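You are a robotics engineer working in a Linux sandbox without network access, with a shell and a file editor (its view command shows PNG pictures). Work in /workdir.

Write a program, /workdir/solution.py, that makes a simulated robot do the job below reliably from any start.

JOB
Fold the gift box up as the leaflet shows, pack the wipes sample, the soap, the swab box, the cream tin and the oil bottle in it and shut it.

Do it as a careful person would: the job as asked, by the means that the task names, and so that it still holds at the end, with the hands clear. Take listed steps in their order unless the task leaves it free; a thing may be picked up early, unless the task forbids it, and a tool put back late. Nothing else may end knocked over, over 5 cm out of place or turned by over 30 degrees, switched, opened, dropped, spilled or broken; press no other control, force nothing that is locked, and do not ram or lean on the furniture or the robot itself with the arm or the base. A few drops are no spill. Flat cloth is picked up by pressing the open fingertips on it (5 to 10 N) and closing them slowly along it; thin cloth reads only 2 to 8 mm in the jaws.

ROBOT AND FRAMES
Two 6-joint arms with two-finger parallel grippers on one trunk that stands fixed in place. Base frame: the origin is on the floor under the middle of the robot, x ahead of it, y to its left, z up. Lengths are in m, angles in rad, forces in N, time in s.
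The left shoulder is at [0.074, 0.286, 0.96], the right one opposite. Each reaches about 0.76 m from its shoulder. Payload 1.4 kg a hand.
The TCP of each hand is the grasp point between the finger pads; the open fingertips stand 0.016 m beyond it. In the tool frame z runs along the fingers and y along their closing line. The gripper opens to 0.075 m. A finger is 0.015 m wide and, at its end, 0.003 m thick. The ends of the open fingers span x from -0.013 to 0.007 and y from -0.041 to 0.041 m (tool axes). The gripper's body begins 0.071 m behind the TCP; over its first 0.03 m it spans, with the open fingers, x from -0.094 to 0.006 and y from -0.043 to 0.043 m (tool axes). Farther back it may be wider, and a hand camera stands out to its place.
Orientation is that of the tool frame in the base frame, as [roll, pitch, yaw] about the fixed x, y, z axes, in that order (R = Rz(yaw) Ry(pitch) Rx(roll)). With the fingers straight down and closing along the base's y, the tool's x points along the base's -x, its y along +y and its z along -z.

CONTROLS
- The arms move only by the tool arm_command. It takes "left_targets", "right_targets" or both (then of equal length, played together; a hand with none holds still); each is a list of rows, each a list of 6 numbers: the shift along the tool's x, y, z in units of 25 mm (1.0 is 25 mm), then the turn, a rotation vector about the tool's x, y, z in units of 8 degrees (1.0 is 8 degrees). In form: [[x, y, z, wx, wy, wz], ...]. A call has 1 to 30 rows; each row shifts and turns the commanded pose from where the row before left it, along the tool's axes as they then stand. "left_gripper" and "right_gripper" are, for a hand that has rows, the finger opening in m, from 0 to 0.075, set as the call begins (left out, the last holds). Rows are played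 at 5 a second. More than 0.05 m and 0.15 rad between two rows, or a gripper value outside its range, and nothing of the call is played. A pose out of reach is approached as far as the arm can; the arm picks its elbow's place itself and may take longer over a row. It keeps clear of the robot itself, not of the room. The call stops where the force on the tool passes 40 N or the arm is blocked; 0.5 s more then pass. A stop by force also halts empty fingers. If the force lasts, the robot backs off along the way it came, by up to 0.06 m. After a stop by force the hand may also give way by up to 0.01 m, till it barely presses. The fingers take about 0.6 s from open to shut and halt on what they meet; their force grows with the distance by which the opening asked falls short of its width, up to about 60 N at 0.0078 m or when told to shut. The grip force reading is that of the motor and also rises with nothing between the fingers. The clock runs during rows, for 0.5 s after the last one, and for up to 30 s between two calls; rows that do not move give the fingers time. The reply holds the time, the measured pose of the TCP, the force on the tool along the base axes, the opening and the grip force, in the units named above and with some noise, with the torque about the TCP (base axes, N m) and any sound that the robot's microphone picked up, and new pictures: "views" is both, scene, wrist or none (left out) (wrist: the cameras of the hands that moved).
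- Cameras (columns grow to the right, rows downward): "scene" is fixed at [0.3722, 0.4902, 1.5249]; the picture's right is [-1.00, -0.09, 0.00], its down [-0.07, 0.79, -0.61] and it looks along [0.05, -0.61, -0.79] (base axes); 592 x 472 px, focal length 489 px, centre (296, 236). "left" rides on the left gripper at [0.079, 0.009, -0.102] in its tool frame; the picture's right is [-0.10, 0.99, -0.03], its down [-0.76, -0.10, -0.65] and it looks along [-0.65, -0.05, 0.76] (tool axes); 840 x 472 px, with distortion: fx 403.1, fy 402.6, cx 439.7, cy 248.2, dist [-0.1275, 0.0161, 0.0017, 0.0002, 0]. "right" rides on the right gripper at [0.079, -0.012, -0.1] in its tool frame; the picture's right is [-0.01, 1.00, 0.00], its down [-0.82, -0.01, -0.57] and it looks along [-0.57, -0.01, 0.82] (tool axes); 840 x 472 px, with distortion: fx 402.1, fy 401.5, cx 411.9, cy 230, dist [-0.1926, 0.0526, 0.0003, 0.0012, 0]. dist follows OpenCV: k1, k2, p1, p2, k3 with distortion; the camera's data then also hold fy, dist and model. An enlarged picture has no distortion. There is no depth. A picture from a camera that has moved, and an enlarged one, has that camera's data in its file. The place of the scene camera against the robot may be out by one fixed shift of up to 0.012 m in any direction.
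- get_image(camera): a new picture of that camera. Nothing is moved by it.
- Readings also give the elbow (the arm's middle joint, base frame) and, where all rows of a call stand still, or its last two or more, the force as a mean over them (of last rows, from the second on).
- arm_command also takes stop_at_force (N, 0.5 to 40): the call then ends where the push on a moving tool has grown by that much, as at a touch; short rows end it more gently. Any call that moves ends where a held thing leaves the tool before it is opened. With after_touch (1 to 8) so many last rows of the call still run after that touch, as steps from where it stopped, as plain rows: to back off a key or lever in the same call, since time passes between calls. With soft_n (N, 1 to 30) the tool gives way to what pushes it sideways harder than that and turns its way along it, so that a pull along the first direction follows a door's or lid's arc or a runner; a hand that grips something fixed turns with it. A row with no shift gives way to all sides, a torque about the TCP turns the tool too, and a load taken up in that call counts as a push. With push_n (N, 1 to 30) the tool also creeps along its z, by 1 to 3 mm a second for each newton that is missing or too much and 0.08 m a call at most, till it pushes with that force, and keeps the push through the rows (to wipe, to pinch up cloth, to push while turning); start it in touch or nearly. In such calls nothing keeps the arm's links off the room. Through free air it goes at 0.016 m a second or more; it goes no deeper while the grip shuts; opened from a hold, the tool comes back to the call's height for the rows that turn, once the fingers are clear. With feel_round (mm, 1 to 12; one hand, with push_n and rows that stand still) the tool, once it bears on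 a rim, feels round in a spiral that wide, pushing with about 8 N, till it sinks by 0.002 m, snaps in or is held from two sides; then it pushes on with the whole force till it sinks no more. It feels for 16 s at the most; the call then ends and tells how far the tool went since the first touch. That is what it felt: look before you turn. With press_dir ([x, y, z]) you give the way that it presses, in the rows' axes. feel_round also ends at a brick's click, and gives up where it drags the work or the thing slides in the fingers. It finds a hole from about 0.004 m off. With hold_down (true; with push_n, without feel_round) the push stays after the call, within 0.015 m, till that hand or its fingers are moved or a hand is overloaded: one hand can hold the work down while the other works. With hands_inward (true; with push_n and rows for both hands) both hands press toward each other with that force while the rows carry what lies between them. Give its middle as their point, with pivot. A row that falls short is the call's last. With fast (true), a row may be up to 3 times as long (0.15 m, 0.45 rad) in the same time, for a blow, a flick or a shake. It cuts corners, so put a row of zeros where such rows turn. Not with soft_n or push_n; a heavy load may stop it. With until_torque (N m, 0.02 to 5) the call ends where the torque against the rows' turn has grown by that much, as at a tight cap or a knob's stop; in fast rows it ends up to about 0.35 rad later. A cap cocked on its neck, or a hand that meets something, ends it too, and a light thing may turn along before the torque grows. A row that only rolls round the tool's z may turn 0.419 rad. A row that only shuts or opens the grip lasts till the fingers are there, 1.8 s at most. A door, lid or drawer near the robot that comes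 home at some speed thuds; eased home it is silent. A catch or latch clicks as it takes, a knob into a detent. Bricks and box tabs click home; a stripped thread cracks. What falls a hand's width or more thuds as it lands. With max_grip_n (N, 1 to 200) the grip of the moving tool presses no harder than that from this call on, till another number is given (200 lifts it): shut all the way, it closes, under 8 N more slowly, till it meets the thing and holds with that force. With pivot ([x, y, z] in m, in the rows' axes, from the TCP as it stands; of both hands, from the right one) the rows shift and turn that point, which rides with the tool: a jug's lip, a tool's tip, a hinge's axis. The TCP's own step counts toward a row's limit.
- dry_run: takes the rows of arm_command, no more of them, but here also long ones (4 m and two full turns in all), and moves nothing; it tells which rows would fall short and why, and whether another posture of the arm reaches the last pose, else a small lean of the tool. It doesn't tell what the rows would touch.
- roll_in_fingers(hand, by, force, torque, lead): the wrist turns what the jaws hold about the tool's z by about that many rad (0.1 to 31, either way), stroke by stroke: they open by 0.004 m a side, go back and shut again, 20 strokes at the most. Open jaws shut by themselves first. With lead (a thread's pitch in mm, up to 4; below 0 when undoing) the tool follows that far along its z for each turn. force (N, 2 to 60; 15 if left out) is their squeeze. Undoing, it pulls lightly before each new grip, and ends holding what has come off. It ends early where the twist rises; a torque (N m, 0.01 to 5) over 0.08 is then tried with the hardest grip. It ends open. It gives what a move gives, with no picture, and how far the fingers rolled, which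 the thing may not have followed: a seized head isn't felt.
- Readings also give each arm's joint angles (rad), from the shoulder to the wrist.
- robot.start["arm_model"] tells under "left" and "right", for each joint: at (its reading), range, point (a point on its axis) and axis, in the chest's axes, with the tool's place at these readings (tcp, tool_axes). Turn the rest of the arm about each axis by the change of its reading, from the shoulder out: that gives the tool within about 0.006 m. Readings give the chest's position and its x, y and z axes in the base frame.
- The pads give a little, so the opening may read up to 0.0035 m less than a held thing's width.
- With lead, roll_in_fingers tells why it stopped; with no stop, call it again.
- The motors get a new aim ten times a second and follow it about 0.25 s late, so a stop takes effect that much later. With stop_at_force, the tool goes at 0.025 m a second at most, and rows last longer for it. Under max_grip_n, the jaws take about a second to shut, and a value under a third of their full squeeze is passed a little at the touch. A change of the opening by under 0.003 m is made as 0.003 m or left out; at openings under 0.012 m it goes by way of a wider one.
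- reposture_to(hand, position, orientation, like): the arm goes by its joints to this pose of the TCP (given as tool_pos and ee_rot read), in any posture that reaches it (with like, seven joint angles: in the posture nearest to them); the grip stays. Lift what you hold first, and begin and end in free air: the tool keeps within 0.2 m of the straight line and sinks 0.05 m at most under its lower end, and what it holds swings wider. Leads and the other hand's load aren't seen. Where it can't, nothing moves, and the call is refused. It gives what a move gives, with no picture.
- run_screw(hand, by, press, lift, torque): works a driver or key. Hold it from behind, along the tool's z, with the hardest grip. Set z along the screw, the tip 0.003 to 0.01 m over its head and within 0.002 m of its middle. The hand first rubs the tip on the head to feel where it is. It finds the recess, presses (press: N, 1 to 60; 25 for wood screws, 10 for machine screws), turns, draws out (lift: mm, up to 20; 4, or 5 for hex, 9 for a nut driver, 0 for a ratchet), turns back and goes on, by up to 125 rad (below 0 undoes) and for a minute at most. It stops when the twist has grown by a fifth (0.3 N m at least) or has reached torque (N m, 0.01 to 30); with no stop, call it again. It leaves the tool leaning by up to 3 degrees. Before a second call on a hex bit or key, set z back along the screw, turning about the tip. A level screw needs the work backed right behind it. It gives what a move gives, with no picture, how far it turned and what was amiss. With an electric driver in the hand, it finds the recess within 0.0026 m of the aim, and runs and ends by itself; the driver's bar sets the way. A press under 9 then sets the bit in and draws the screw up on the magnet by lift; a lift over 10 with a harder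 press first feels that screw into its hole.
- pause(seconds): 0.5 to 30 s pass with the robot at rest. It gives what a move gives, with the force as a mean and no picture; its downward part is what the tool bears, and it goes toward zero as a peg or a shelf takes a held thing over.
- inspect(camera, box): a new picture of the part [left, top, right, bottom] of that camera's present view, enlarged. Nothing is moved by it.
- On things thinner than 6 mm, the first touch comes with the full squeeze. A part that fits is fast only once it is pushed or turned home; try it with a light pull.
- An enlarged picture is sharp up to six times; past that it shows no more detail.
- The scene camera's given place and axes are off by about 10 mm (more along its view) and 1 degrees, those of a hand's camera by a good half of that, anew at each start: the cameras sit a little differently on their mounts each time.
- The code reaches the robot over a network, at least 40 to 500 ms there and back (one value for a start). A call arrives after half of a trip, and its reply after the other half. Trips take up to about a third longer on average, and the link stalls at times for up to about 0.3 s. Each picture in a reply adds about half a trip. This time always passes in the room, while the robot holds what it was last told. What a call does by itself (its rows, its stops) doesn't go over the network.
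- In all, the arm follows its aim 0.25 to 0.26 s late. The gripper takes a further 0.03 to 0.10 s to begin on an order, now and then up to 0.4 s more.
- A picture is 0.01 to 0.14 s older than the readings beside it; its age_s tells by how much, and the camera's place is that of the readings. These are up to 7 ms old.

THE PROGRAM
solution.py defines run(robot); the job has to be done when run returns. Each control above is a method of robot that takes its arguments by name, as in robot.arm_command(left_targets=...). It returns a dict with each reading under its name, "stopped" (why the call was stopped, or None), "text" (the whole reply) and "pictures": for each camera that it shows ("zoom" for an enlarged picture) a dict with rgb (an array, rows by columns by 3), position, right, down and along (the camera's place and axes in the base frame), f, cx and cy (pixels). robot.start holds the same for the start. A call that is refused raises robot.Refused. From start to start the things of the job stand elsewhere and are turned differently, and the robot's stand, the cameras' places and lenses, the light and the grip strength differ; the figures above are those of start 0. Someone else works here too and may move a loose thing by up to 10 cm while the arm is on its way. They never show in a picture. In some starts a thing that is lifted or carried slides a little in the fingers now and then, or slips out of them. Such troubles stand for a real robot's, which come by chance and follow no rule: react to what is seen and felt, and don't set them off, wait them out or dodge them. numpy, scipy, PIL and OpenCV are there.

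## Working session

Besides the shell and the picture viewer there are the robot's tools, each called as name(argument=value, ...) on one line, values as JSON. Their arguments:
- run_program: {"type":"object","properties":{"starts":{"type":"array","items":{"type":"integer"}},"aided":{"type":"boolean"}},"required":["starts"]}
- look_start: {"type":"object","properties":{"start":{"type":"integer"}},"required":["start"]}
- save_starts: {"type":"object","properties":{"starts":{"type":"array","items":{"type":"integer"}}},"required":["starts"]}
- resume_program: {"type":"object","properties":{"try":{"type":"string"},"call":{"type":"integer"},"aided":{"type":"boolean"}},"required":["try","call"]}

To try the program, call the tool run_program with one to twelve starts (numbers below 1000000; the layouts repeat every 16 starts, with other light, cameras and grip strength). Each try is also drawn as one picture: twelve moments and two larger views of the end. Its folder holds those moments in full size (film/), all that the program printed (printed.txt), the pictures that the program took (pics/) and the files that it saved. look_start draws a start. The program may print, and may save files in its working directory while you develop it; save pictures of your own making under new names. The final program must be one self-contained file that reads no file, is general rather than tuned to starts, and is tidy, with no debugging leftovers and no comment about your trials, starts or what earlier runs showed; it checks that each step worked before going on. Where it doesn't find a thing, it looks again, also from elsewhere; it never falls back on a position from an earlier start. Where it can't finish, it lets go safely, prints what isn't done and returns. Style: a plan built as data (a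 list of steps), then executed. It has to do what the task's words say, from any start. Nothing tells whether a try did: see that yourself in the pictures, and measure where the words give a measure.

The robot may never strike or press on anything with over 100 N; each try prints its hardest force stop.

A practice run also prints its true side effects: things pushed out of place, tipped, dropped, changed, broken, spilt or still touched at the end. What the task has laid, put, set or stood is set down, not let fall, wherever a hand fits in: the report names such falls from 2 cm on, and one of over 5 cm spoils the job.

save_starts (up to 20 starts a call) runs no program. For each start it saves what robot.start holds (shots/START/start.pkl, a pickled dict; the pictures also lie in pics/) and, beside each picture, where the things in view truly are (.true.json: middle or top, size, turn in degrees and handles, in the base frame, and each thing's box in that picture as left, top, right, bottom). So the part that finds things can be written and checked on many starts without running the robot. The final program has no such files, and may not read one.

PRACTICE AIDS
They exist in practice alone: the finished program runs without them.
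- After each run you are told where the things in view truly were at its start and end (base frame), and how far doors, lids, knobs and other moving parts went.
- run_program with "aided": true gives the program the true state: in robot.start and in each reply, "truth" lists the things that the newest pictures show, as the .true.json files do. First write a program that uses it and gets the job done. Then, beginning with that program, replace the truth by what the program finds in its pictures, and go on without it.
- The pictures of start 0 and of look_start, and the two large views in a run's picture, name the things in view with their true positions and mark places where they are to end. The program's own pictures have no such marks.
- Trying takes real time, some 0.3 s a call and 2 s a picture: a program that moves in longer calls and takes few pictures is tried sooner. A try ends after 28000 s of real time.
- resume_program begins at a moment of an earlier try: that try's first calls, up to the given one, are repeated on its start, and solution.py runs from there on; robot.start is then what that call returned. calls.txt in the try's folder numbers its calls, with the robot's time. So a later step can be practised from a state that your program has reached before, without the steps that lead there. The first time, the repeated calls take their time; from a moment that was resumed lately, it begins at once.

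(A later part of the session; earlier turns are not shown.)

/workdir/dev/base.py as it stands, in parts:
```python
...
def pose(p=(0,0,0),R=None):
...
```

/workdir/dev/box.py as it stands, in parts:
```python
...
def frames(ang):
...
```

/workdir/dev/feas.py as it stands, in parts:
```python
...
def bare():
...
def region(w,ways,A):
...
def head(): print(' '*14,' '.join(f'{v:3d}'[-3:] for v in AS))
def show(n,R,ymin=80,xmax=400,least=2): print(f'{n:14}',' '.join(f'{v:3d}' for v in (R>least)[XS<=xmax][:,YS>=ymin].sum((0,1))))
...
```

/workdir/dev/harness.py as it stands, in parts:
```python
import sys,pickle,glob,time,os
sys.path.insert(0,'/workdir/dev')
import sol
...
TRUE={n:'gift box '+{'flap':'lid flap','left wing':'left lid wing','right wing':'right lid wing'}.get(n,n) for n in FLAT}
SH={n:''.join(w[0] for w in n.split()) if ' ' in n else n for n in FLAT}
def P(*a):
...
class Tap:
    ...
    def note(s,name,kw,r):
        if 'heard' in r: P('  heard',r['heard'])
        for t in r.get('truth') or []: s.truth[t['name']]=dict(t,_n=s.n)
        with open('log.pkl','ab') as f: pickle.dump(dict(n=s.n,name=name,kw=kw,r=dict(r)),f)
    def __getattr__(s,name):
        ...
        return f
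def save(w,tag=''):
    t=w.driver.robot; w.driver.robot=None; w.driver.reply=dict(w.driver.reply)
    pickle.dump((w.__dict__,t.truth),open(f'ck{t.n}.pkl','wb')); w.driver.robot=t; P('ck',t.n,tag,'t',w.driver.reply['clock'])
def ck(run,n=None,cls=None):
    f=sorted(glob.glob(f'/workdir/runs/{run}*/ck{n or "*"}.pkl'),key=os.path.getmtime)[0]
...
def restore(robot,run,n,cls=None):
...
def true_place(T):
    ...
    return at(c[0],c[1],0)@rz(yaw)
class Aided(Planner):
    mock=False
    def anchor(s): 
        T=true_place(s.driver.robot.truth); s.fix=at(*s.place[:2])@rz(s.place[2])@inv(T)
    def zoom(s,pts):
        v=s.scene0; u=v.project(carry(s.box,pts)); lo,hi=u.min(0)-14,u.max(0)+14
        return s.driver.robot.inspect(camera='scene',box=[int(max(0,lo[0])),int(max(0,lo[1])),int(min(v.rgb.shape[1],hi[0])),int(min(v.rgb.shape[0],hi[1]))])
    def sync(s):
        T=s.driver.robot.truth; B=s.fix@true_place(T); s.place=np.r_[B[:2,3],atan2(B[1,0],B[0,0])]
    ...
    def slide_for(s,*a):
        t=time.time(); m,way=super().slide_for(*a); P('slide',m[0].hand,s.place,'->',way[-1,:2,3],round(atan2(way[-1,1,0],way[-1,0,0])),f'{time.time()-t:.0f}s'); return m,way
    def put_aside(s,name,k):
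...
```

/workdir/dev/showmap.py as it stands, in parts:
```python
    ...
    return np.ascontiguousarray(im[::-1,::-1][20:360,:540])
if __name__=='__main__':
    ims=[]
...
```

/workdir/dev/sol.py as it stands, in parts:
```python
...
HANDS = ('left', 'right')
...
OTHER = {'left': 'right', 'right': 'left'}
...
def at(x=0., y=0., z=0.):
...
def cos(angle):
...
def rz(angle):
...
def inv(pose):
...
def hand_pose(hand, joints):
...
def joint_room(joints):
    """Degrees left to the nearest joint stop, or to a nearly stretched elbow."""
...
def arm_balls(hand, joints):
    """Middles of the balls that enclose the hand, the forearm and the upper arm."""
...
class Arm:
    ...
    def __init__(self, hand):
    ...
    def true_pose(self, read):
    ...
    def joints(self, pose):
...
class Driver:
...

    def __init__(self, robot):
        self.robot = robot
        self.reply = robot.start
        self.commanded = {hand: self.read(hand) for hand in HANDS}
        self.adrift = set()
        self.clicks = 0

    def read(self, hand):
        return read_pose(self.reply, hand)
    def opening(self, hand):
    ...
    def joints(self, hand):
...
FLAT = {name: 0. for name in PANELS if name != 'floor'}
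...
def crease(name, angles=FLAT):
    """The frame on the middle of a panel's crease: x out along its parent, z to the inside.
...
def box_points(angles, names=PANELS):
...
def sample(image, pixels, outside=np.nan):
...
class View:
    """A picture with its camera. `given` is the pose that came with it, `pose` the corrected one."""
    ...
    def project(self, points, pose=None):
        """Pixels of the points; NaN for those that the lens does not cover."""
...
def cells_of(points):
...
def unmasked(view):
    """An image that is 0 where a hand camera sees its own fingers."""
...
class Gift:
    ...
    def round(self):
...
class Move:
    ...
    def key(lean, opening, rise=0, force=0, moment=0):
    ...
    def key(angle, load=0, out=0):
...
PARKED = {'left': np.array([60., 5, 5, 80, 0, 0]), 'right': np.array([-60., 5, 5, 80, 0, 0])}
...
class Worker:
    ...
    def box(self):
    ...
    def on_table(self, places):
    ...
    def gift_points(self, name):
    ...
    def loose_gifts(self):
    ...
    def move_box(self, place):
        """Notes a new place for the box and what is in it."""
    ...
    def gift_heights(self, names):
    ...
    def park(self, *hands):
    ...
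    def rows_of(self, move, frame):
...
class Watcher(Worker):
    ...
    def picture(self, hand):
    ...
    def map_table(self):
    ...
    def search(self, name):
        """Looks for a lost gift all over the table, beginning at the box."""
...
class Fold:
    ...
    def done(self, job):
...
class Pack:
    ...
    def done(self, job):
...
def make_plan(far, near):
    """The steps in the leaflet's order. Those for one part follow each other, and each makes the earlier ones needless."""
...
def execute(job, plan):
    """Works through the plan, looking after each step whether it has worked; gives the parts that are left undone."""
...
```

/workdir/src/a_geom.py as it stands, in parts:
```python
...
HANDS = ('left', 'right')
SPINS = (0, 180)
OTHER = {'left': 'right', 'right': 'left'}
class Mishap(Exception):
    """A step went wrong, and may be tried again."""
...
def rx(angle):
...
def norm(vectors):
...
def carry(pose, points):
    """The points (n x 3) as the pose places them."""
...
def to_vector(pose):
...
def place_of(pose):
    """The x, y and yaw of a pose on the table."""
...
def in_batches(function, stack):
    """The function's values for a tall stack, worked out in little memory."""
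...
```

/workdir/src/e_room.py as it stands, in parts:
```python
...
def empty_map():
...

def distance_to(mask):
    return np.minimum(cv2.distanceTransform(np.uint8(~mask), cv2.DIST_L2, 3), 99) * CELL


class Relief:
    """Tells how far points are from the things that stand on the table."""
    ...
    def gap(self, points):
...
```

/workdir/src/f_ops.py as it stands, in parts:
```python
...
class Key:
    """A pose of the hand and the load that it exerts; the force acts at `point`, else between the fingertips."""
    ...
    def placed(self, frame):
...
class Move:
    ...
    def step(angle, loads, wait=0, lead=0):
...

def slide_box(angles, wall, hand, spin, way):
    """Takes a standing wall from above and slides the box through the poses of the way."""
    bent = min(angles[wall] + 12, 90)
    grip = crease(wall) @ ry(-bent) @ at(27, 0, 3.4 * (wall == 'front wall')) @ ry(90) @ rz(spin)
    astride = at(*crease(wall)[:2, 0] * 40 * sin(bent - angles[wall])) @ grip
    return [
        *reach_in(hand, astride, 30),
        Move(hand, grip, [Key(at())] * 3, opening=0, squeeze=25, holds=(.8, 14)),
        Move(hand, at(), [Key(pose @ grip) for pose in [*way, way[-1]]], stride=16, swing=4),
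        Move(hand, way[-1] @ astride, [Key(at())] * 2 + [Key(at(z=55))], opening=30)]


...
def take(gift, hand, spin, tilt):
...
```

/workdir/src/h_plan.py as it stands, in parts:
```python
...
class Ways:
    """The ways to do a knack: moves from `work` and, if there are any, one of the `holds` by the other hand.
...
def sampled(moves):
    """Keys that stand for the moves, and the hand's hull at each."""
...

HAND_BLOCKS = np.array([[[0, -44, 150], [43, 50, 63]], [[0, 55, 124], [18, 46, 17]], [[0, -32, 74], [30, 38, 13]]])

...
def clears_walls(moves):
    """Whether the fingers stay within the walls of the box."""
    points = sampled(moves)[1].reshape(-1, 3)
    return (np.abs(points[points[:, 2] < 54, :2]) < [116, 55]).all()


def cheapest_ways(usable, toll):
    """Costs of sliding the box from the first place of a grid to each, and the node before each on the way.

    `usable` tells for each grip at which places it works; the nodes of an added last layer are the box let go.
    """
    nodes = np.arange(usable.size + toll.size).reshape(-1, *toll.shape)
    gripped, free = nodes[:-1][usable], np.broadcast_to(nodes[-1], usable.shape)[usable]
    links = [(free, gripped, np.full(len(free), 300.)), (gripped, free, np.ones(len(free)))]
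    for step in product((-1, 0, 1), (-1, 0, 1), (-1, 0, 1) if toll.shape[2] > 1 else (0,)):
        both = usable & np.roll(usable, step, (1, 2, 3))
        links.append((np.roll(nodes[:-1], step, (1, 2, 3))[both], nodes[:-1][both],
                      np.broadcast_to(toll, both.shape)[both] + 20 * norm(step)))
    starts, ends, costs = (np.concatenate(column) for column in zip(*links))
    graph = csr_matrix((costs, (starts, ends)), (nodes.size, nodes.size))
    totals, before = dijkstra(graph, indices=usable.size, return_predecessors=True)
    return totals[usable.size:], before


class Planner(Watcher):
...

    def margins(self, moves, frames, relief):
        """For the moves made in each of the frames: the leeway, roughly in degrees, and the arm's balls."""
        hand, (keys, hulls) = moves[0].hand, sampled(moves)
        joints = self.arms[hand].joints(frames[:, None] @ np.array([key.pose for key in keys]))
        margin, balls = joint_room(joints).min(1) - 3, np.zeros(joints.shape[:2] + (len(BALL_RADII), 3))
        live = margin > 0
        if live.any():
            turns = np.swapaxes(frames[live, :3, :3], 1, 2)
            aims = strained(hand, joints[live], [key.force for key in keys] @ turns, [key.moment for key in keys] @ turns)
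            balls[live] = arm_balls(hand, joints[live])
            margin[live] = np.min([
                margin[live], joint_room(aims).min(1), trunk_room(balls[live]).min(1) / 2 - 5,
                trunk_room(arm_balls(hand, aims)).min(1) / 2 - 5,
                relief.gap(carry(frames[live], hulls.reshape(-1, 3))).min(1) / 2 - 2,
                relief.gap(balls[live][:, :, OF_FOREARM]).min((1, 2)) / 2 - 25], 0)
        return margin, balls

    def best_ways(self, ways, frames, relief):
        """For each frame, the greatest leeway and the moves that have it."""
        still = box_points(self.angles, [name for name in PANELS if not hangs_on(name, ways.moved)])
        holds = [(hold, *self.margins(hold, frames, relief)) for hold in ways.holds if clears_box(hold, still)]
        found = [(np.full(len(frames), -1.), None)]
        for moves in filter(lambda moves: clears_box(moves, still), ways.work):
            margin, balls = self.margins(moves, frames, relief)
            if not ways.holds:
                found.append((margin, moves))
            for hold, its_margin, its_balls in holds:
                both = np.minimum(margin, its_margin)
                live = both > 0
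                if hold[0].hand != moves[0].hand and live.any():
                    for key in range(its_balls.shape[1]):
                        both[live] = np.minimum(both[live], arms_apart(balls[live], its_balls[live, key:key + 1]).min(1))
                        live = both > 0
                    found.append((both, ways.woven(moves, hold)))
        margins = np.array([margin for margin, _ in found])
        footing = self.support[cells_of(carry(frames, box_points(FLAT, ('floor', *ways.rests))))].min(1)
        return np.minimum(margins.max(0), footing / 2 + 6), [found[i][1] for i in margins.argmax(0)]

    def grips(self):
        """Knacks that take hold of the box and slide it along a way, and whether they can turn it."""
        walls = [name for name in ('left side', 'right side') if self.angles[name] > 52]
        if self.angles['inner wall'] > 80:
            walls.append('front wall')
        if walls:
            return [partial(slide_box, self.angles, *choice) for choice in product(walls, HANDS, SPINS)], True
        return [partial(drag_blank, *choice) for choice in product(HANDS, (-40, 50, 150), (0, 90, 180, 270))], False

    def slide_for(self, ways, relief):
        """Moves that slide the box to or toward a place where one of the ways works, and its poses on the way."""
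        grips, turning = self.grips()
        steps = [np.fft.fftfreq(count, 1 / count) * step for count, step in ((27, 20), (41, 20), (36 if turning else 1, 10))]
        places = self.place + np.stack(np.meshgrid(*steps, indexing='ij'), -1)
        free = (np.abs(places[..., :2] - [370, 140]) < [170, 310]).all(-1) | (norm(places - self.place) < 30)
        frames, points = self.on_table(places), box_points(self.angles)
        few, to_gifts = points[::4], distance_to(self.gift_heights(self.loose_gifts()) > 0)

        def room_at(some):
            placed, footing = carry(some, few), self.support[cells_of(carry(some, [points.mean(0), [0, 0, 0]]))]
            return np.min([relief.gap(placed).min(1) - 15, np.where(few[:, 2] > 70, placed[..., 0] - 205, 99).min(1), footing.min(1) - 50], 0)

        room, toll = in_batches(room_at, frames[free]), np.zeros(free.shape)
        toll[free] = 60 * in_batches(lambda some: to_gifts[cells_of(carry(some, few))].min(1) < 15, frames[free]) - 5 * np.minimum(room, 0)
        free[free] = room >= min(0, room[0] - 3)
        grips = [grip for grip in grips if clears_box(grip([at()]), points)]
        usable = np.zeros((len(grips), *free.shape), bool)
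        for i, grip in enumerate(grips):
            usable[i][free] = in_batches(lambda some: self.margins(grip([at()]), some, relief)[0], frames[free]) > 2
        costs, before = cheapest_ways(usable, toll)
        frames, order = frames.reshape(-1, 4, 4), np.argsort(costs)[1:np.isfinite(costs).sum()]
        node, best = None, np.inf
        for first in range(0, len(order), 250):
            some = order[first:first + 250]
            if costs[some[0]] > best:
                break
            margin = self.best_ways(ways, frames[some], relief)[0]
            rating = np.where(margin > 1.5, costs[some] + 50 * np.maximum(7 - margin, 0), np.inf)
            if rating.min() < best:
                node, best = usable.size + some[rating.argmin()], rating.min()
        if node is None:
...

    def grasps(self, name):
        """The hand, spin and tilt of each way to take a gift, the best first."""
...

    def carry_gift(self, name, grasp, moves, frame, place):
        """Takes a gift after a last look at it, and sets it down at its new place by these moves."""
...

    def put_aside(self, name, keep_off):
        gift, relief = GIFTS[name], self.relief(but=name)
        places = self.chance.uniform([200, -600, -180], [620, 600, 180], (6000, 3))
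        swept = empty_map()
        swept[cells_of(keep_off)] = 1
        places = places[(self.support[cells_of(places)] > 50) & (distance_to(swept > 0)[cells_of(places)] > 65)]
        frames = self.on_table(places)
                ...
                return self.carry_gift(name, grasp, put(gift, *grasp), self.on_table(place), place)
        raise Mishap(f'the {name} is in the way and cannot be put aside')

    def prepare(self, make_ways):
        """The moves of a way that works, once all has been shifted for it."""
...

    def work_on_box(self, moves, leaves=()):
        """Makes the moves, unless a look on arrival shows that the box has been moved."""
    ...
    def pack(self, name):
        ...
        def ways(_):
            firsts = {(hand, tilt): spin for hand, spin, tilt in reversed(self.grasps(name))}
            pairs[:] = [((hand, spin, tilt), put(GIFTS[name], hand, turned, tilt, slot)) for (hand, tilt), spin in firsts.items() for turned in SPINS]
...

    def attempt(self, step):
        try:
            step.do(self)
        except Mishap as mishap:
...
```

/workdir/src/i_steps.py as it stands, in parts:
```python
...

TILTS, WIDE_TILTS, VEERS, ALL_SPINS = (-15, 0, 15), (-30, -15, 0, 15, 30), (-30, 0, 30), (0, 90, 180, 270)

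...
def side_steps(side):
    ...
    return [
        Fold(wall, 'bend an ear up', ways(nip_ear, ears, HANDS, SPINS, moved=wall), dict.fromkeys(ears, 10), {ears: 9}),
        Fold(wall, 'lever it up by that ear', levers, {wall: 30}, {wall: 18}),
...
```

```bash
cd /workdir && cp dev/harness.py old/harness1.py && cp dev/mock.py old/mock1.py && python - <<'E'
s=open('dev/harness.py').read()
s=s[:s.index('class Aided')]
s=s.replace("""pickle.dump(dict(n=s.n,name=name,kw=kw,r=dict(r)),f)""","""pickle.dump(dict(n=s.n,name=name,kw=kw,r=dict(r,pictures={k:dict(p,rgb=cv2.imencode('.jpg',np.uint8(p['rgb']))[1]) for k,p in (r.get('pictures') or {}).items()})),f)""")
s=s.replace("        if 'heard' in r: P('  heard',r['heard'])\n","        if 'heard' in r: P('  heard',r['heard'])\n")
s+='''
def _get(v): return dict(v.__dict__,rgb=cv2.imencode('.png',v.rgb,[cv2.IMWRITE_PNG_COMPRESSION,1])[1])
def _set(v,d): v.__dict__.update(d); v.rgb=v.rgb if v.rgb.ndim==3 else cv2.imdecode(v.rgb,1)
View.__getstate__,View.__setstate__=_get,_set
def short(A,B={}): return ' '.join(f'{SH[k]}={v:.0f}' for k,v in A.items() if abs(v-B.get(k,0))>2.5)
def I(v): return str(np.round(v).astype(int).tolist()).replace(' ','')
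class Dev(Planner):
    """aided: the box comes from the truth. lines: S step, T trouble, rest indented"""
    aided=True; shots=(); i=0
    def true_state(s):
        T=s.driver.robot.truth
        if not hasattr(s,'fix'): s.fix=at(*s.place[:2])@rz(s.place[2])@inv(true_place(T))
        return place_of(s.fix@true_place(T)),{k:T[v]['now'] if v in T else 0 for k,v in TRUE.items()}
    def zoom(s,pts=None):
        v=s.scene0; u=v.project(carry(s.box,box_points(s.angles) if pts is None else pts)); lo,hi=u.min(0)-14,u.max(0)+14
        with suppress(s.driver.robot.Refused): s.driver.robot.inspect(camera='scene',box=[int(max(0,lo[0])),int(max(0,lo[1])),int(min(v.rgb.shape[1],hi[0])),int(min(v.rgb.shape[0],hi[1]))])
    def survey(s):
        s.scene0=View(s.driver.robot.start['pictures']['scene']); super().survey()
        P('S survey',I(s.place),round(s.table,1),len(s.sightings),len(s.gifts))
        if s.driver.robot.truth: s.true_state()
        save(s); s.views=s.sightings=[]
    def look(s): s.n0=s.driver.robot.n; super().look()
    def track(s,views):
        T=s.driver.robot.truth; rec=dict(n=s.driver.robot.n,views=views,table=s.table,place=s.place,angles=dict(s.angles),expected=dict(s.expected),gifts=dict(s.gifts)); ok=True
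        if not s.aided: ok=super().track(views); rec['found']=s.place,dict(s.angles)
        if T:
            for k in range(3):
                miss=[n for n in FLAT if T.get(TRUE[n],{}).get('_n',-1)<rec['n']-2]
                if miss: s.zoom(box_points(s.angles,[miss[-k%len(miss)]]))
            p,A=rec['true']=s.true_state(); rec['stale']=miss; rec['tilt']=T['gift box']['tilt']
            if s.aided: s.move_box(p); s.angles=A; s.expected={}
            else: P('  err',np.round(s.place-p,1),short({k:s.angles[k]-A[k] for k in A}),'' if ok else 'UNSURE')
        with open('looks.pkl','ab') as f: pickle.dump(rec,f)
        return ok
    def confirm_box(s,hand):
        if not s.aided: return super().confirm_box(hand)
        v=s.picture(hand); p,A=s.true_state()
        with open('hovers.pkl','ab') as f: pickle.dump(dict(n=s.driver.robot.n,views=[v],table=s.table,place=s.place,angles=dict(s.angles),expected={},true=(p,A)),f)
        if norm(p[:2]-s.place[:2])>6: raise Mishap('the box has been moved')
    def confirm(s,name,hand):
        try: super().confirm(name,hand)
        finally:
            t=s.driver.robot.truth.get(name)
            if t: P('  gift',name,I(s.gifts.get(name,[0])),'true',I(place_of(s.fix@at(*np.array(t['centre'][:2])*1000)@rz(t['yaw']))),t['tilt'],t['foot_top_z'])
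    def say(s,hand,tag='',key=None):
        d=s.driver; r=d.reply; H=inv(s.box)@s.arms[hand].true_pose(d.read(hand)); F=-s.box[:3,:3].T@r.get(hand+'_mean force',r[hand+'_ft_force'])
        e=f"d{I(H[:3,3]-key.pose[:3,3])} {norm(to_vector(inv(H)@key.pose)[3:]):.0f}deg"; T=d.robot.truth; ch=[]
        if T:
            now={k:T[v]['now'] for k,v in TRUE.items() if v in T}; last=getattr(s,'_last',{}); b=T['gift box']; now['box']=(*np.round(np.array(b['centre'])*1000).astype(int).tolist(),int(b['yaw']),b['tilt'])
            ch=[k for k in now if k not in last or np.abs(np.subtract(now[k],last[k])).max()>1.1]; s._last={**last,**{k:now[k] for k in ch}}
        P(' ',d.robot.n,tag,hand[0],e,'F'+I(F),f"o{d.opening(hand):.1f} g{r[hand+'_grip_force']:.0f}",*[f"{SH[k]}={now[k]:.0f}" if k!='box' else I(now[k]) for k in ch if last])
    def do(s,m,frame):
        s.i+=1
        try: super().do(m,frame)
        finally:
            for p in (m,m.together):
                if p and not m.arrive: s.say(p.hand,s.i,p.keys[-1].placed(inv(s.box)@frame))
        if s.i in s.shots: s.zoom()
    def make_way(s,moves,frame):
        s.i=-1; k=moves[1 if len(moves)>1 and moves[1].hand==moves[0].hand else 0].keys[-1]
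        P('  way',moves[0].hand,I(k.pose[:3,3]),'z',I(k.pose[:3,2]*10),'y',I(k.pose[:3,1]*10),'q',I(s.arms[moves[0].hand].joints(frame@k.pose))); super().make_way(moves,frame)
    def slide_for(s,*a):
        t=time.time(); m,way=super().slide_for(*a); P('M slide',m[0].hand,I(s.place),'->',I(place_of(way[-1])),f'{time.time()-t:.0f}s'); return m,way
    def put_aside(s,name,k):
        a=s.gifts[name]; super().put_aside(name,k); P('M aside',name,I(a),I(s.gifts[name]))
    def attempt(s,step):
        A=dict(s.angles); n=s.driver.robot.n; super().attempt(step); save(s,quiet=True)
        P(f"S {n}-{s.driver.robot.n} {SH.get(step.part,step.part)} {step.what.split()[0]} {I(s.place)} {short(s.angles,A)}{'' if step.done(s) else ' FAILED'}")
def _print(*a):
    if a[0].startswith('  '): P('T',*a)
sol.print=_print
def resume(robot,run,n,cls=Dev):
    w=restore(robot,run,n,cls); w._last={}; w.views=w.sightings=[]; return w
def plan_of(w):
    if not hasattr(w,'sides'): w.sides=HANDS[::-1] if cos(w.place[2])>0 else HANDS
    return make_plan(*w.sides)
def go(w,first=0,last=None):
    t=time.time(); left=execute(w,plan_of(w)[first:last]); w.park(); P('S end',left[:1],'clock',w.driver.reply['clock'],'real',round(time.time()-t),'cpu',round(time.process_time()),'MB',__import__('resource').getrusage(0).ru_maxrss//1000)
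SP=(0,180)
'''
s=s.replace("def save(w,tag=''):","def save(w,tag='',quiet=False):").replace("w.driver.robot=t; P('ck',t.n,tag,'t',w.driver.reply['clock'])","w.driver.robot=t\n    if not quiet: P('ck',t.n,tag,'t',w.driver.reply['clock'])")
open('dev/harness.py','w').write(s)
E
cat > dev/mock.py <<'E'
"""planning only: python mock.py RUN[@call] ..."""
import sys; sys.path.insert(0,'/workdir/dev')
from harness import *
import harness
OUT=[]; sol.print=lambda t:OUT.append(t) if t.startswith('  ') else None
class Dry(Planner):
    def do(s,m,frame):
        for p in (m,m.together):
            if p: s.driver.commanded[p.hand]=s.rows_of(p,frame)[-1]
    def travel(s,hand,goal,*a,**k): s.driver.commanded[hand]=hand_pose(hand,goal)
    def look(s):
        if len(s.expected)==2 and all('ear' in k for k in s.expected):
            h=min(HANDS,key=lambda h:s.driver.commanded[h][2,3]); y=(inv(s.box)@s.driver.commanded[h])[1,3]; s.expected={k:17 for k in s.expected if ('back' in k)==(y>0)}
        s.angles.update(s.expected); s.expected={}; s.park(); s.move_box(s.place+s.chance.normal(0,[5,5,2]))
    def confirm(s,*a): pass
    def confirm_box(s,*a): pass
    def let_go(s): raise SystemError
    def slide_for(s,*a):
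        m,way=super().slide_for(*a); OUT.append('>'+I(place_of(way[-1]))); return m,way
    def put_aside(s,name,k): super().put_aside(name,k); OUT.append('aside')
    def attempt(s,step): OUT.append('|'+SH.get(step.part,step.part[:5])); super().attempt(step)
def fresh(r,cls):
    w=ck(*r.split('@'),cls=cls)
    if not hasattr(w,'gifts'):
        w.expected={}
        for v in w.views+list(w.lenses.values()): v.opening=75; v.cast=np.zeros(3,np.float32); v.other_arm=arm_balls(OTHER[v.hand],PARKED[OTHER[v.hand]])
        w.map_table()
    return w
if __name__=='__main__':
  for r in sys.argv[1:]:
    w=fresh(r,Dry); w.park(); OUT[:]=[r,I(w.place)]; t=time.time()
    try: OUT.append(str(execute(w,plan_of(w))))
    except SystemError: pass
    print(''.join(OUT),f'{time.time()-t:.0f}s',__import__('resource').getrusage(0).ru_maxrss//1000,flush=True)
E
(timeout 550 python dev/mock.py 067_start{0,1,2,3} > /tmp/m1 2>&1 &  timeout 550 python dev/mock.py 032_start11 067_start{4,5,6} 032_start9 > /tmp/m2 2>&1; wait); cat /tmp/m1 /tmp/m2
```

```text
067_start0[417,64,-88]|rs|rs>[363,161,-91]|rs|ls|ls>[360,159,-101]|ls|left |right|rbe|rfe|lbe>[392,80,-63]|lfe>[439,79,-52]|fw>[453,56,-54]|fw|fw|fw|bw>[428,65,-39]|flap>[425,68,-13]|lw|lw|rw>[390,79,-63]|rw>[405,67,-42]|bw>[409,60,-2]|wipes|soap|swab   trouble: there is no room for it 32s 289
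067_start1[444,169,-23]|rs  trouble: there is no room for it 0s 343
067_start2[370,258,-22]|rs>[330,298,-22]aside|rs>[393,319,-23]|rs|ls  trouble: there is no room for it 2s 343
067_start3[303,141,-73]|rsaside|rs|rsaside|ls>[362,131,-66]|ls>[343,168,-99]|ls|left |right|rbe|rfe|lbe>[359,119,-59]|lfe>[427,169,-21]|fw>[427,171,-9]|fw|fw|fw>[395,149,-10]|bw|flap|lw|lw|rw>[327,110,-51]aside|rw|bw>[336,66,-31]|wipes|soap|swab   trouble: there is no room for it 27s 343
032_start11[470,120,5]|rs>[350,180,5]aside|rs>[357,158,9]|rs|ls  trouble: there is no room for it 3s 303
067_start4[335,263,75]|rsaside|rs>[368,262,70]|rs|ls|ls  trouble: there is no room for it 2s 346
067_start5[383,335,-9]|rs>[323,295,-9]aside|rs|rs|ls  trouble: there is no room for it 2s 346
067_start6[362,273,-119]|ls|ls|ls|rs>[352,273,-99]|rs|rs|right|left |lbe>[372,285,-136]|lfe|rbe>[332,244,-130]|rfe>[413,268,-164]|fw>[413,280,-177]aside|fw>[444,219,-159]|fw|fw|bw>[438,257,-175]|flap>[423,271,166]|rw>[449,270,178]|rw|lw>[453,231,132]|lw|bw|wipes>[410,136,98]|soap>[383,131,90]|swab   trouble: there is no room for it 40s 346
032_start9[229,372,117]|lsaside|ls|ls|rs>[247,379,97]|rs>[233,335,114]|rs|right>[270,362,115]|left |lbe|lfe>[262,299,133]asideaside|rbe>[259,408,93]|rfe>[334,225,139]asideaside  trouble: the swab box is in the way and cannot be put aside 10s 346
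```

```bash
cd /workdir && sed -i 's/return (np.abs(points\[points\[:, 2\] < 54, :2\]) < \[116, 55\]).all()/return (np.abs(points[points[:, 2] < 54, :2] - [0, 3]) < [116, 61]).all()/' src/h_plan.py && dev/build && cat > /tmp/a.py <<'E'
import sys; sys.path.insert(0,'/workdir/dev')
from feas import *
w=bare(); head(); A=dict(FLAT); pl=make_plan('right','left')
for st in pl:
    if isinstance(st,Fold):
        R=region(w,st.ways(A),A); show(SH.get(st.part,st.part[:5])+' '+st.what[:8],R)
        A={**A,**st.leaves}
        if 'stand' in st.what: w.angles=A; show(' grip',region(w,Ways([g([at()]) for g in w.grips()[0]]),A))
        if 'an ear' in st.what: A[list(st.leaves)[0]]=17; A[list(st.leaves)[1]]=0
E
python /tmp/a.py
```

```text
               180 165 150 135 120 105 -90 -75 -60 -45 -30 -15   0  15  30  45  60  75  90 105 120 135 150 165
rs bend an       0   0   0   3   9  20  23  36  34  32  31  32  31  31  33  34  38  35  27  19   9   4   0   0
rs lever it      0   0   0   0   0   0   7   8  14  17  19  20  23  30  32  33  35  35  31  28  17   8   1   0
rs stand it      1   6  20  28  34  41  41  42  42  42  38  29  30  34  38  42  42  42  42  42  36  30  19   7
 grip            6   5   7  14  14  21  35  41  35  29  23  22  21  24  28  34  38  40  38  27  19  14   7   5
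ls bend an      32  32  31  34  39  35  27  18   9   3   0   0   0   0   0   2  10  20  23  36  33  31  32  31
ls lever it     27  22  18  18  14   8   7   1   0   0   0   0   0   0   0  10  23  34  35  35  32  36  32  30
ls stand it     30  34  38  42  42  42  42  42  36  30  19   7   1   6  20  28  34  41  41  42  42  42  38  29
 grip           27  29  35  42  42  42  38  42  42  39  30  27  27  29  35  42  42  42  38  42  42  39  30  27
left  press it  42  42  42  42  42  42  35  35  35  29  22  15  14  14  21  28  35  35  35  41  42  42  42  42
right press it  14  14  21  28  35  35  35  41  42  42  42  42  42  42  42  42  42  42  35  35  35  29  22  15
rbe turn it      7   4  11  13  14  14   7   0   5  10  17  23  33  40  41  36  25  15   6   0   0   0   0   0
rfe turn it      7   0   0   0   0   4  13  25  35  38  36  35  32  28  23  16  10   3   0   0   5   9   9   6
lbe turn it     24  15  10   3   0   0   0   0   5   9   9   6   7   0   0   0   0   0   2  14  28  38  36  31
lfe turn it     35  40  41  36  25  16   6   0   0   0   0   0   7   6  11  13  14  14   9  11  17  23  30  33
fw start it     25  35  32  25  18   3   1   1  13  20  25  26  16  14  16  19  16   3   0   6  14  17  20  24
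fw push it      26  18   6   0   0   0   0   0   0   4  20  33  37  32  19  12   0   0   0   0   0   4  14  23
fw bend its     28  22  12   5   2   0   0   0   4   7  14  20  23  18  20  18  12   2   0   4  17  21  28  26
fw tuck the     19  11   4   0   0   0   0   0   0   0   4   8   8   9   5   0   0   0   0   0   0   0   3  16
bw start it     25  24  22  28  19   5   6   9  18  28  30  33  34  36  32  25  16   3   1   4  14  21  27  31
flap fold it    20  21  17   7   0   0   0   0   0   1   8  18  24  29  23   9   2   0   0   0   0   4  12  18
lw start it      0   2   9  18  29  37  41  42  42  39  33  19   6   0   0   0   0   0   1   8  22  33  26   6
lw crease i     37  42  38  38  38  38  39  40  42  42  42  39  29  20  10   1   0   0   0   0   0   3  16  28
rw start it      0   6  21  35  41  42  40  36  29  15   4   0   0   1   8  14  15  15   9   1   0   0   0   0
rw crease i     21  35  40  39  39  37  38  38  39  40  41  42  37  31  23  11   3   0   0   0   0   0   6  14
bw push it      26  29  20  11   0   0   0   0   0   0   5  14  14   9   2   0   0   0   0   0   0   0  10  22
lid shut it     12  13   7   0   0   0   0   0   0   0   0   4  15  10   3   0   0   0   0   0   0   0   2   7
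```

```bash
cd /workdir && python - <<'E'
s=open('src/f_ops.py').read()
s=s.replace('''    bent = min(angles[wall] + 12, 90)
    grip = crease(wall) @ ry(-bent) @ at(27, 0, 3.4 * (wall == 'front wall')) @ ry(90) @ rz(spin)
    astride = at(*crease(wall)[:2, 0] * 40 * sin(bent - angles[wall])) @ grip
''','''    grip = crease(wall) @ at(-3.4 * (wall == 'front wall'), 0, 26) @ rz(spin)
    astride = at(*crease(wall)[:2, 0] * 38 * cos(angles[wall])) @ grip
''').replace("Move(hand, grip, [Key(at())] * 3, opening=0, squeeze=25, holds=(.8, 14)),","Move(hand, grip, [Key(at())] * 3, opening=0, squeeze=25, stride=5, holds=(.8, 14)),")
open('src/f_ops.py','w').write(s)
E
dev/build; (timeout 550 python dev/mock.py 067_start{0,1,2,3} > /tmp/m1 2>&1 &  timeout 550 python dev/mock.py 032_start11 067_start{4,5,6} > /tmp/m2 2>&1; wait); cat /tmp/m1 /tmp/m2
```

```text
067_start0[417,64,-88]|rs|rs>[363,161,-91]|rs|ls|ls>[360,159,-101]|ls|left |right|rbe|rfe|lbe>[392,80,-63]|lfe>[439,79,-52]|fw>[453,56,-54]|fw|fw|fw|bw>[428,65,-39]|flap>[425,68,-13]|lw|lw|rw>[390,79,-63]|rw>[405,67,-42]|bw>[409,60,-2]|wipes|soap|swab |cream>[407,41,-12]|oil b|lid[] 30s 289
067_start1[444,169,-23]|rs  trouble: there is no room for it 0s 341
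067_start2[370,258,-22]|rs>[330,298,-22]aside|rs>[393,319,-23]|rs|ls>[405,282,65]|ls>[370,272,66]|ls|left |right|rbe|rfe>[331,234,29]|lbe>[396,236,-1]|lfe|fw|fwaside|fw|fw>[369,170,4]|bw|flap|lw>[360,188,-24]|lw|rw>[320,149,-56]|rw|bw>[348,130,-23]|wipes|soap|swab |cream|oil b|lid[] 23s 341
067_start3[303,141,-73]|rsaside|rs|rsaside|ls>[362,131,-66]|ls>[343,168,-99]|ls|left |right|rbe|rfe|lbe>[359,119,-59]|lfe>[427,169,-21]|fw>[427,171,-9]|fw|fw|fw>[415,149,-20]|bw|flap>[415,136,-13]|lw|lw|rw>[331,129,-52]|rw|bw>[331,125,-24]|wipes|soap|swab |cream|oil b|lid>[361,105,-15][] 28s 341
032_start11[470,120,5]|rs>[350,180,5]aside|rs>[357,158,9]|rs|ls>[419,140,37]|ls  trouble: there is no room for it 3s 298
067_start4[335,263,75]|rsaside|rs>[368,262,70]|rs|ls|ls  trouble: there is no room for it 2s 346
067_start5[383,335,-9]|rs>[323,295,-9]aside|rs|rs|ls>[327,285,-86]|ls|ls|left |right|rbe>[318,232,-64]|rfe|lbe>[327,195,-48]|lfe>[404,201,-16]|fw>[431,202,-7]|fwasideaside|fw|fw>[399,152,-13]|bw|flap|lw|lw|rw>[442,96,50]|rw|bw>[460,304,137]|wipes>[387,161,90]|soap>[411,84,110]aside|swab |cream>[399,51,146]|oil b  trouble: the oil bottle cannot be got at 35s 346
067_start6[362,273,-119]|ls|ls|ls|rs>[352,273,-99]|rs|rs|right|left |lbe>[372,285,-136]|lfe|rbe>[332,244,-130]|rfe>[413,268,-164]|fw>[413,280,-177]aside|fw>[444,219,-159]|fw|fw|bw>[438,257,-175]|flap>[423,271,166]|rw>[449,270,178]|rw|lw>[453,231,132]|lw|bw|wipes>[410,136,98]|soap>[383,131,90]|swab |cream|oil b|lid>[438,53,43][] 34s 346
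```

```bash
cd /workdir && python - <<'E'
s=open('src/h_plan.py').read()
s=s.replace('''        footing = self.support[cells_of(carry(frames, box_points(FLAT, ('floor', *ways.rests))))].min(1)
        return np.minimum(margins.max(0), footing / 2 + 6), [found[i][1] for i in margins.argmax(0)]''','''        feet = [(0, 0), PANELS[ways.moved or 'floor'].hinge, *(corner * .7 for name in ways.rests for corner in PANELS[name].outline)]
        footing = self.support[cells_of(carry(frames, np.pad(feet, ((0, 0), (0, 1)))))].min(1)
        return np.minimum(margins.max(0), footing / 2), [found[i][1] for i in margins.argmax(0)]''')
s=s.replace('''    def slide_for(self, ways, relief):
        """Moves that slide the box to or toward a place where one of the ways works, and its poses on the way."""''','''    def slide_for(self, leeway, relief):
        """Moves that slide the box to or toward a place where there is leeway, and its poses on the way."""''')
s=s.replace("margin = self.best_ways(ways, frames[some], relief)[0]","margin = leeway(frames[some])")
a=s.index('    def grasps('); b=s.index('    def carry_gift')
s=s[:a]+'''    def grasps(self, name, relief=None):
        """The hand, spin and tilt of each way to take a gift, the best first."""
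        gift, relief, frame = GIFTS[name], relief or self.relief(but=name), self.on_table(self.gifts[name])
        grasps = product(HANDS, range(0, 360, 30 if gift.round else 180), (0, -12, 12, -24, 24, -36, 36))
        rated = [(self.margins(take(gift, *grasp), frame[None], relief)[0][0], grasp) for grasp in grasps]
        return [grasp for margin, grasp in sorted(rated, key=lambda way: abs(way[1][2]) / 4 - min(way[0], 8)) if margin > 0]

    def gifts_near(self, points):
        return [name for name in self.loose_gifts() if GIFTS[name].gap(carry(inv(self.on_table(self.gifts[name])), points)).min() < 9]

'''+s[b:]
a=s.index('    def prepare('); b=s.index('    def work_on_box')
s=s[:a]+'''    def make_room(self, moves, way):
        """Puts aside the gifts that these moves or the box on its way would meet, and tells whether there were any."""
        swept = np.r_[carry(self.box, hull_of(moves)), carry(way, box_points(self.angles)).reshape(-1, 3)]
        near = self.gifts_near(swept)
        for name in sorted(near, key=lambda name: -len(self.grasps(name))):
            self.put_aside(name, swept[swept[:, 2] < self.table + 60])
        return bool(near)

    def shift_box(self, leeway, relief):
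        moves, way = self.slide_for(leeway, relief)
        self.make_room(moves, way)
        self.work_on_box(moves)
        self.move_box(place_of(way[-1]))

    def prepare(self, make_ways):
        """The moves of a way that works, once all has been shifted for it."""
        for _ in range(15):
            ways, relief = make_ways(self.angles), Relief(self.table, self.fixed)
            (margin,), (moves,) = self.best_ways(ways, self.box[None], relief)
            if margin <= 0:
                self.shift_box(lambda frames: self.best_ways(ways, frames, relief)[0], relief)
            elif not self.make_room(moves, self.box):
                return moves
            self.look()
        raise Mishap('the box does not come to a good place')

    def uncover(self, name):
        """The ways to take a gift, once the box or the other gifts no longer keep the hands from it."""
        for _ in range(4):
            if name not in self.gifts:
                self.search(name)
            grasps, relief = self.grasps(name), Relief(self.table, self.fixed)
            if grasps:
                return grasps
            for grasp in self.grasps(name, relief)[:1]:
                hull = carry(self.on_table(self.gifts[name]), hull_of(take(GIFTS[name], *grasp)))
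                near = set(self.gifts_near(hull)) - {name}
                for other in near:
                    self.put_aside(other, hull)
                if not near:
                    gaps = distance_to(marked(hull))
                    self.shift_box(lambda frames: gaps[cells_of(carry(frames, box_points(self.angles)))].min(1) / 2 - 12, relief)
                    self.look()
        raise Mishap(f'the {name} cannot be got at')

'''+s[b:]
s=s.replace("reversed(self.grasps(name))","reversed(self.uncover(name))")
s=s.replace('''        swept = empty_map()
        swept[cells_of(keep_off)] = 1
''','').replace("distance_to(swept > 0)","distance_to(marked(keep_off))")
s=s.replace('''HAND_BLOCKS =''','''def hull_of(moves):
    return sampled(moves)[1].reshape(-1, 3)


HAND_BLOCKS =''').replace("points = sampled(moves)[1].reshape(-1, 3)","points = hull_of(moves)")
open('src/h_plan.py','w').write(s)
s=open('src/e_room.py').read()
s=s.replace('''def distance_to(''','''def marked(points):
    mask = empty_map() > 0
    mask[cells_of(points)] = True
    return mask


def distance_to(''')
open('src/e_room.py','w').write(s)
s=open('src/i_steps.py').read()
s=s.replace("ways(nip_ear, ears, HANDS, SPINS, moved=wall)","ways(nip_ear, ears, HANDS, SPINS, moved=wall, rests=ears)")
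open('src/i_steps.py','w').write(s)
s=open('dev/mock.py').read()
s=s.replace("""        m,way=super().slide_for(*a); OUT""","""        try: m,way=super().slide_for(*a)
        except Mishap as e:
            L=e.__traceback__.tb_next.tb_frame.f_locals; pl=L['places'].reshape(-1,3); fr=L['free'].ravel(); o=L['order']; idx=np.nonzero(fr)[0][::3]; good=idx[in_batches(a[0],L['frames'][idx])>1.5]
            rg=lambda p:f'{len(p)}'+(I(p.min(0))+I(p.max(0)) if len(p) else '')
            OUT.append(f" at{I(s.place)} free {fr.sum()} start grips {L['usable'].reshape(len(L['usable']),-1)[:,0]*1} reach {rg(pl[o])} good {rg(pl[good])}"); raise
        OUT""")
open('dev/mock.py','w').write(s)
E
dev/build; (timeout 550 python dev/mock.py 067_start{1,5} > /tmp/m1 2>&1 &  timeout 550 python dev/mock.py 032_start11 067_start4 032_start9 > /tmp/m2 2>&1; wait); cat /tmp/m1 /tmp/m2
```

```text
067_start1[444,169,-23]|rs>[344,189,-23]|rs|rs>[318,185,-26]aside|ls>[409,183,-48]|ls>[431,164,46]|ls|left |right|rbe>[432,165,42]|rfe>[345,199,24]|lbe>[398,211,-7]|lfe|fw|fw|fw|fw>[370,167,-4]|bw|flap|lw>[382,194,-21]|lw|rw>[364,118,-57]|rw|bw>[356,240,-176]|wipes>[402,118,106]|soap>[409,93,99]|swab |cream>[403,112,141]|oil b>[400,74,102]|lid>[421,74,145][] 42s 302
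067_start5[383,335,-9]|rs>[303,295,-9]aside|rs|rs|ls>[327,285,-86]|ls|ls|left |right|rbe>[318,232,-64]|rfe|lbe>[327,195,-48]|lfe>[404,201,-16]|fw>[431,202,-7]|fwasideaside|fw|fw>[399,152,-13]|bw|flap|lw|lw|rw>[442,96,50]|rw|bw>[460,304,137]|wipes>[387,161,90]|soap>[411,84,110]aside|swab |cream>[399,51,146]|oil b>[418,141,127]|lid>[419,119,144][] 35s 348
032_start11[470,120,5]|rs>[350,200,5]aside|rs>[357,158,9]|rs|ls>[419,140,37]|ls at[424,135,34] free 7452 start grips [0 0 0 0] reach 0 good 615[264,-165,-146][464,335,204]  trouble: there is no room for it 4s 295
067_start4[335,263,75]|rsaside|rs>[368,262,70]|rs|ls|ls at[371,260,66] free 5290 start grips [0 0 0 0] reach 0 good 396[211,-60,36][411,440,236]  trouble: there is no room for it 4s 364
032_start9[229,372,117]|lsaside|ls|ls|rs>[247,379,97]|rs>[233,335,114]|rs|right>[270,362,115]|left |lbe|lfe>[242,299,133]asideaside|rbe>[253,390,92]|rfe>[220,303,49]|fw>[254,337,61]|fw>[252,272,-1]aside|fw>[289,280,15]asideaside|fw>[342,189,9]asideaside  trouble: the wipes sample is in the way and cannot be put aside 20s 364
```

```bash
cd /workdir && python - <<'E'
s=open('src/h_plan.py').read()
s=s.replace("def cheapest_ways(usable, toll):","def cheapest_ways(usable, turning, toll):")
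s=s.replace('''    `usable` tells for each grip at which places it works; the nodes of an added last layer are the box let go.
''','''    `usable` tells for each grip at which places it works, and `turning` whether it can turn the box;
    the nodes of an added last layer are the box let go.
''')
s=s.replace('''    for step in product((-1, 0, 1), (-1, 0, 1), (-1, 0, 1) if toll.shape[2] > 1 else (0,)):
        both = usable & np.roll(usable, step, (1, 2, 3))
''','''    for step in product((-1, 0, 1), repeat=3):
        both = usable & np.roll(usable, step, (1, 2, 3)) & (turning | (step[2] == 0))[:, None, None, None]
''').replace("np.full(len(free), 300.)","np.where(turning, 300., 500.)[gripped // toll.size]")
a=s.index('    def grips('); b=s.index("        places = self.place + np.stack(")
s=s[:a]+'''    def grips(self):
        """Knacks that take hold of the box and slide it along a way."""
        walls = [name for name in ('left side', 'right side') if self.angles[name] > 52]
        if self.angles['inner wall'] > 75:
            walls.append('front wall')
        grips = [partial(slide_box, self.angles, *choice) for choice in product(walls, HANDS, SPINS, (0, -20, 20))]
        spots = () if len(walls) > 2 else (-30, 50, 150) if self.angles['front wall'] < 10 else (50, 150)
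        return grips + [partial(drag_blank, *choice) for choice in product(HANDS, spots, ALL_SPINS)]

    def slide_for(self, leeway, relief):
        """Moves that slide the box to or toward a place where there is leeway, and its poses on the way."""
        steps = [np.fft.fftfreq(count, 1 / count) * step for count, step in ((27, 20), (41, 20), (36, 10))]
'''+s[b:]
s=s.replace("grips = [grip for grip in grips if clears_box","grips = [grip for grip in self.grips() if clears_box").replace("cheapest_ways(usable, toll)","cheapest_ways(usable, np.array([grip.func is slide_box for grip in grips]), toll)").replace("toll[free] = 60 *","toll[free] = 120 *")
s=s.replace('''    def put_aside(self, name, keep_off):
''','''    def put_aside(self, name, keep_off):
        """Moves a gift away from these points; one that cannot be moved counts as fixed for the rest of the step."""
''').replace("raise Mishap(f'the {name} is in the way and cannot be put aside')","self.pinned.add(name)")
s=s.replace("Relief(self.table, self.fixed)","self.fixed_relief()")
s=s.replace('''    def margins(''','''    def __init__(self, robot):
        super().__init__(robot)
        self.pinned = set()

    def fixed_relief(self):
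        return Relief(self.table, np.maximum(self.fixed, self.gift_heights(self.pinned & self.gifts.keys())))

    def margins(''')
s=s.replace("return [name for name in self.loose_gifts() if GIFTS[name].gap(carry(inv(self.on_table(self.gifts[name])), points)).min() < 9]","""return [name for name in self.loose_gifts()
                if name not in self.pinned and GIFTS[name].gap(carry(inv(self.on_table(self.gifts[name])), points)).min() < 9]""")
s=s.replace('''        self.make_room(moves, way)
        self.work_on_box(moves)
        self.move_box(place_of(way[-1]))''','''        pinned = len(self.pinned)
        self.make_room(moves, way)
        if len(self.pinned) == pinned:
            self.work_on_box(moves)
            self.move_box(place_of(way[-1]))''')
s=s.replace('''    def attempt(self, step):
''','''    def attempt(self, step):
        self.pinned = set()
''')
open('src/h_plan.py','w').write(s)
s=open('src/f_ops.py').read()
s=s.replace("def slide_box(angles, wall, hand, spin, way):","def slide_box(angles, wall, hand, spin, tilt, way):").replace("0, 26) @ rz(spin)\n","0, 26) @ rz(spin) @ rx(-tilt)\n")
open('src/f_ops.py','w').write(s)
s=open('src/i_steps.py').read()
s=s.replace("TILTS, WIDE_TILTS, VEERS, ALL_SPINS = (-15, 0, 15), (-30, -15, 0, 15, 30), (-30, 0, 30), (0, 90, 180, 270)","TILTS, WIDE_TILTS, VEERS = (-15, 0, 15), (-30, -15, 0, 15, 30), (-30, 0, 30)")
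open('src/i_steps.py','w').write(s)
s=open('src/a_geom.py').read()
s=s.replace("SPINS = (0, 180)","SPINS, ALL_SPINS = (0, 180), (0, 90, 180, 270)")
open('src/a_geom.py','w').write(s)
E
dev/build; (timeout 550 python dev/mock.py 032_start9 > /tmp/m1 2>&1 &  timeout 550 python dev/mock.py 032_start11 067_start4  > /tmp/m2 2>&1; wait); cat /tmp/m1 /tmp/m2
```

```text
032_start9[229,372,117]|lsaside|ls|ls|rs>[247,379,97]|rs>[233,335,114]|rs|right>[270,362,115]|left |lbe|lfe>[242,319,133]aside|rbe>[268,402,95]|rfe>[216,374,83]|fw|fw>[255,418,25]asideaside|fw>[267,405,42]|fw>[325,177,14]asideaside>[316,159,4]|bw>[291,166,20]|flap|rw>[215,291,-42]|rw|lw|lw>[218,303,-60]|bw>[309,204,-6]|wipes|soap|swab >[231,398,-56] at[231,392,-57] free 2174 start grips [1 0 0 0 0 0 0 0 0 0 1 1 0 0 0 0 0 0 0 0 0 0 0 0 0 0 0 0] reach 2115[211,-8,-237][491,432,113] good 0  trouble: there is no room for it 70s 314
032_start11[470,120,5]|rs>[350,200,5]aside|rs>[377,178,9]|rs|ls>[399,180,47]|ls>[384,175,64]|ls|left |right|rbe>[374,210,50]|rfe>[348,210,-7]|lbe>[382,188,-18]|lfe>[425,189,-20]|fw>[419,193,-9]|fw|fw|fw>[390,163,-8]|bw|flap|lw>[390,161,-21]|lw|rw>[357,128,-60]|rw|bw>[327,119,-28]|wipes|soap|swab |cream|oil b|lid>[336,125,-10][] 107s 341
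067_start4[335,263,75]|rsaside|rs>[368,262,70]|rs|ls|ls>[331,280,66]|ls|left |right|rbe|rfe>[294,276,10]|lbe>[335,281,111]|lfe>[307,237,126]|fw|fw>[306,212,150]|fw|fw>[354,206,158]asideaside|bw>[359,196,145]|flap|lw|lw>[405,199,147]|rw>[465,239,119]|rw|bw>[434,259,145]|wipes  trouble: the wipes sample cannot be got at 71s 348
```

```bash
cd /workdir && cat > /tmp/a.py <<'E'
import sys; sys.path.insert(0,'/workdir/dev')
from mock import *
w=fresh('067_start4',Dry); n='wipes sample'; print(w.gifts[n]); f=w.on_table(w.gifts[n]); R=w.fixed_relief()
for g in product(HANDS,(0,180),(0,-24,24)):
    k,h=sampled(take(GIFTS[n],*g)); q=w.arms[g[0]].joints(f@np.array([a.pose for a in k])); G=R.gap(carry(f,h)); print(g,joint_room(q).min().round(),G.min().round(),h.reshape(-1,3)[G.argmin()],R.gap(arm_balls(g[0],q)[:,OF_FOREARM]).min().round())
best=sorted(w.views,key=lambda v:norm(v.pose[:3,3]-f[:3,3])+1e4*(not (sample(unmasked(v),v.project(w.gift_points(n)),0)>.5).all()))[:2]
cv2.imwrite('/tmp/a.png',np.hstack([v.rgb[...,::-1] for v in best]))
E
sed -i 's/        w.expected={}$/        w.expected={}; w.pinned=set()/' dev/mock.py; python /tmp/a.py
```

```text
[548.1  56.7 -81. ]
('left', 0, 0) -47.0 19.0 [44.2 43.  99. ] 74.0
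('left', 0, -24) -117.0 18.0 [78.6 43.  75.6] 80.0
('left', 0, 24) 6.0 19.0 [-77.5  43.  166.9] 28.0
('left', 180, 0) -3.0 21.0 [-67.9  43.  125. ] 26.0
('left', 180, -24) 2.0 19.0 [-78.6  43.   75.6] 19.0
('left', 180, 24) -68.0 18.0 [ 77.5  43.  166.9] 80.0
('right', 0, 0) -54.0 19.0 [44.2 43.  99. ] 80.0
('right', 0, -24) -22.0 18.0 [78.6 43.  75.6] 33.0
('right', 0, 24) -109.0 19.0 [-77.5  43.  166.9] 80.0
('right', 180, 0) -90.0 21.0 [-67.9  43.  125. ] 80.0
('right', 180, -24) -153.0 19.0 [-78.6  43.   75.6] 80.0
('right', 180, 24) -47.0 18.0 [ 77.5  43.  166.9] 76.0
```

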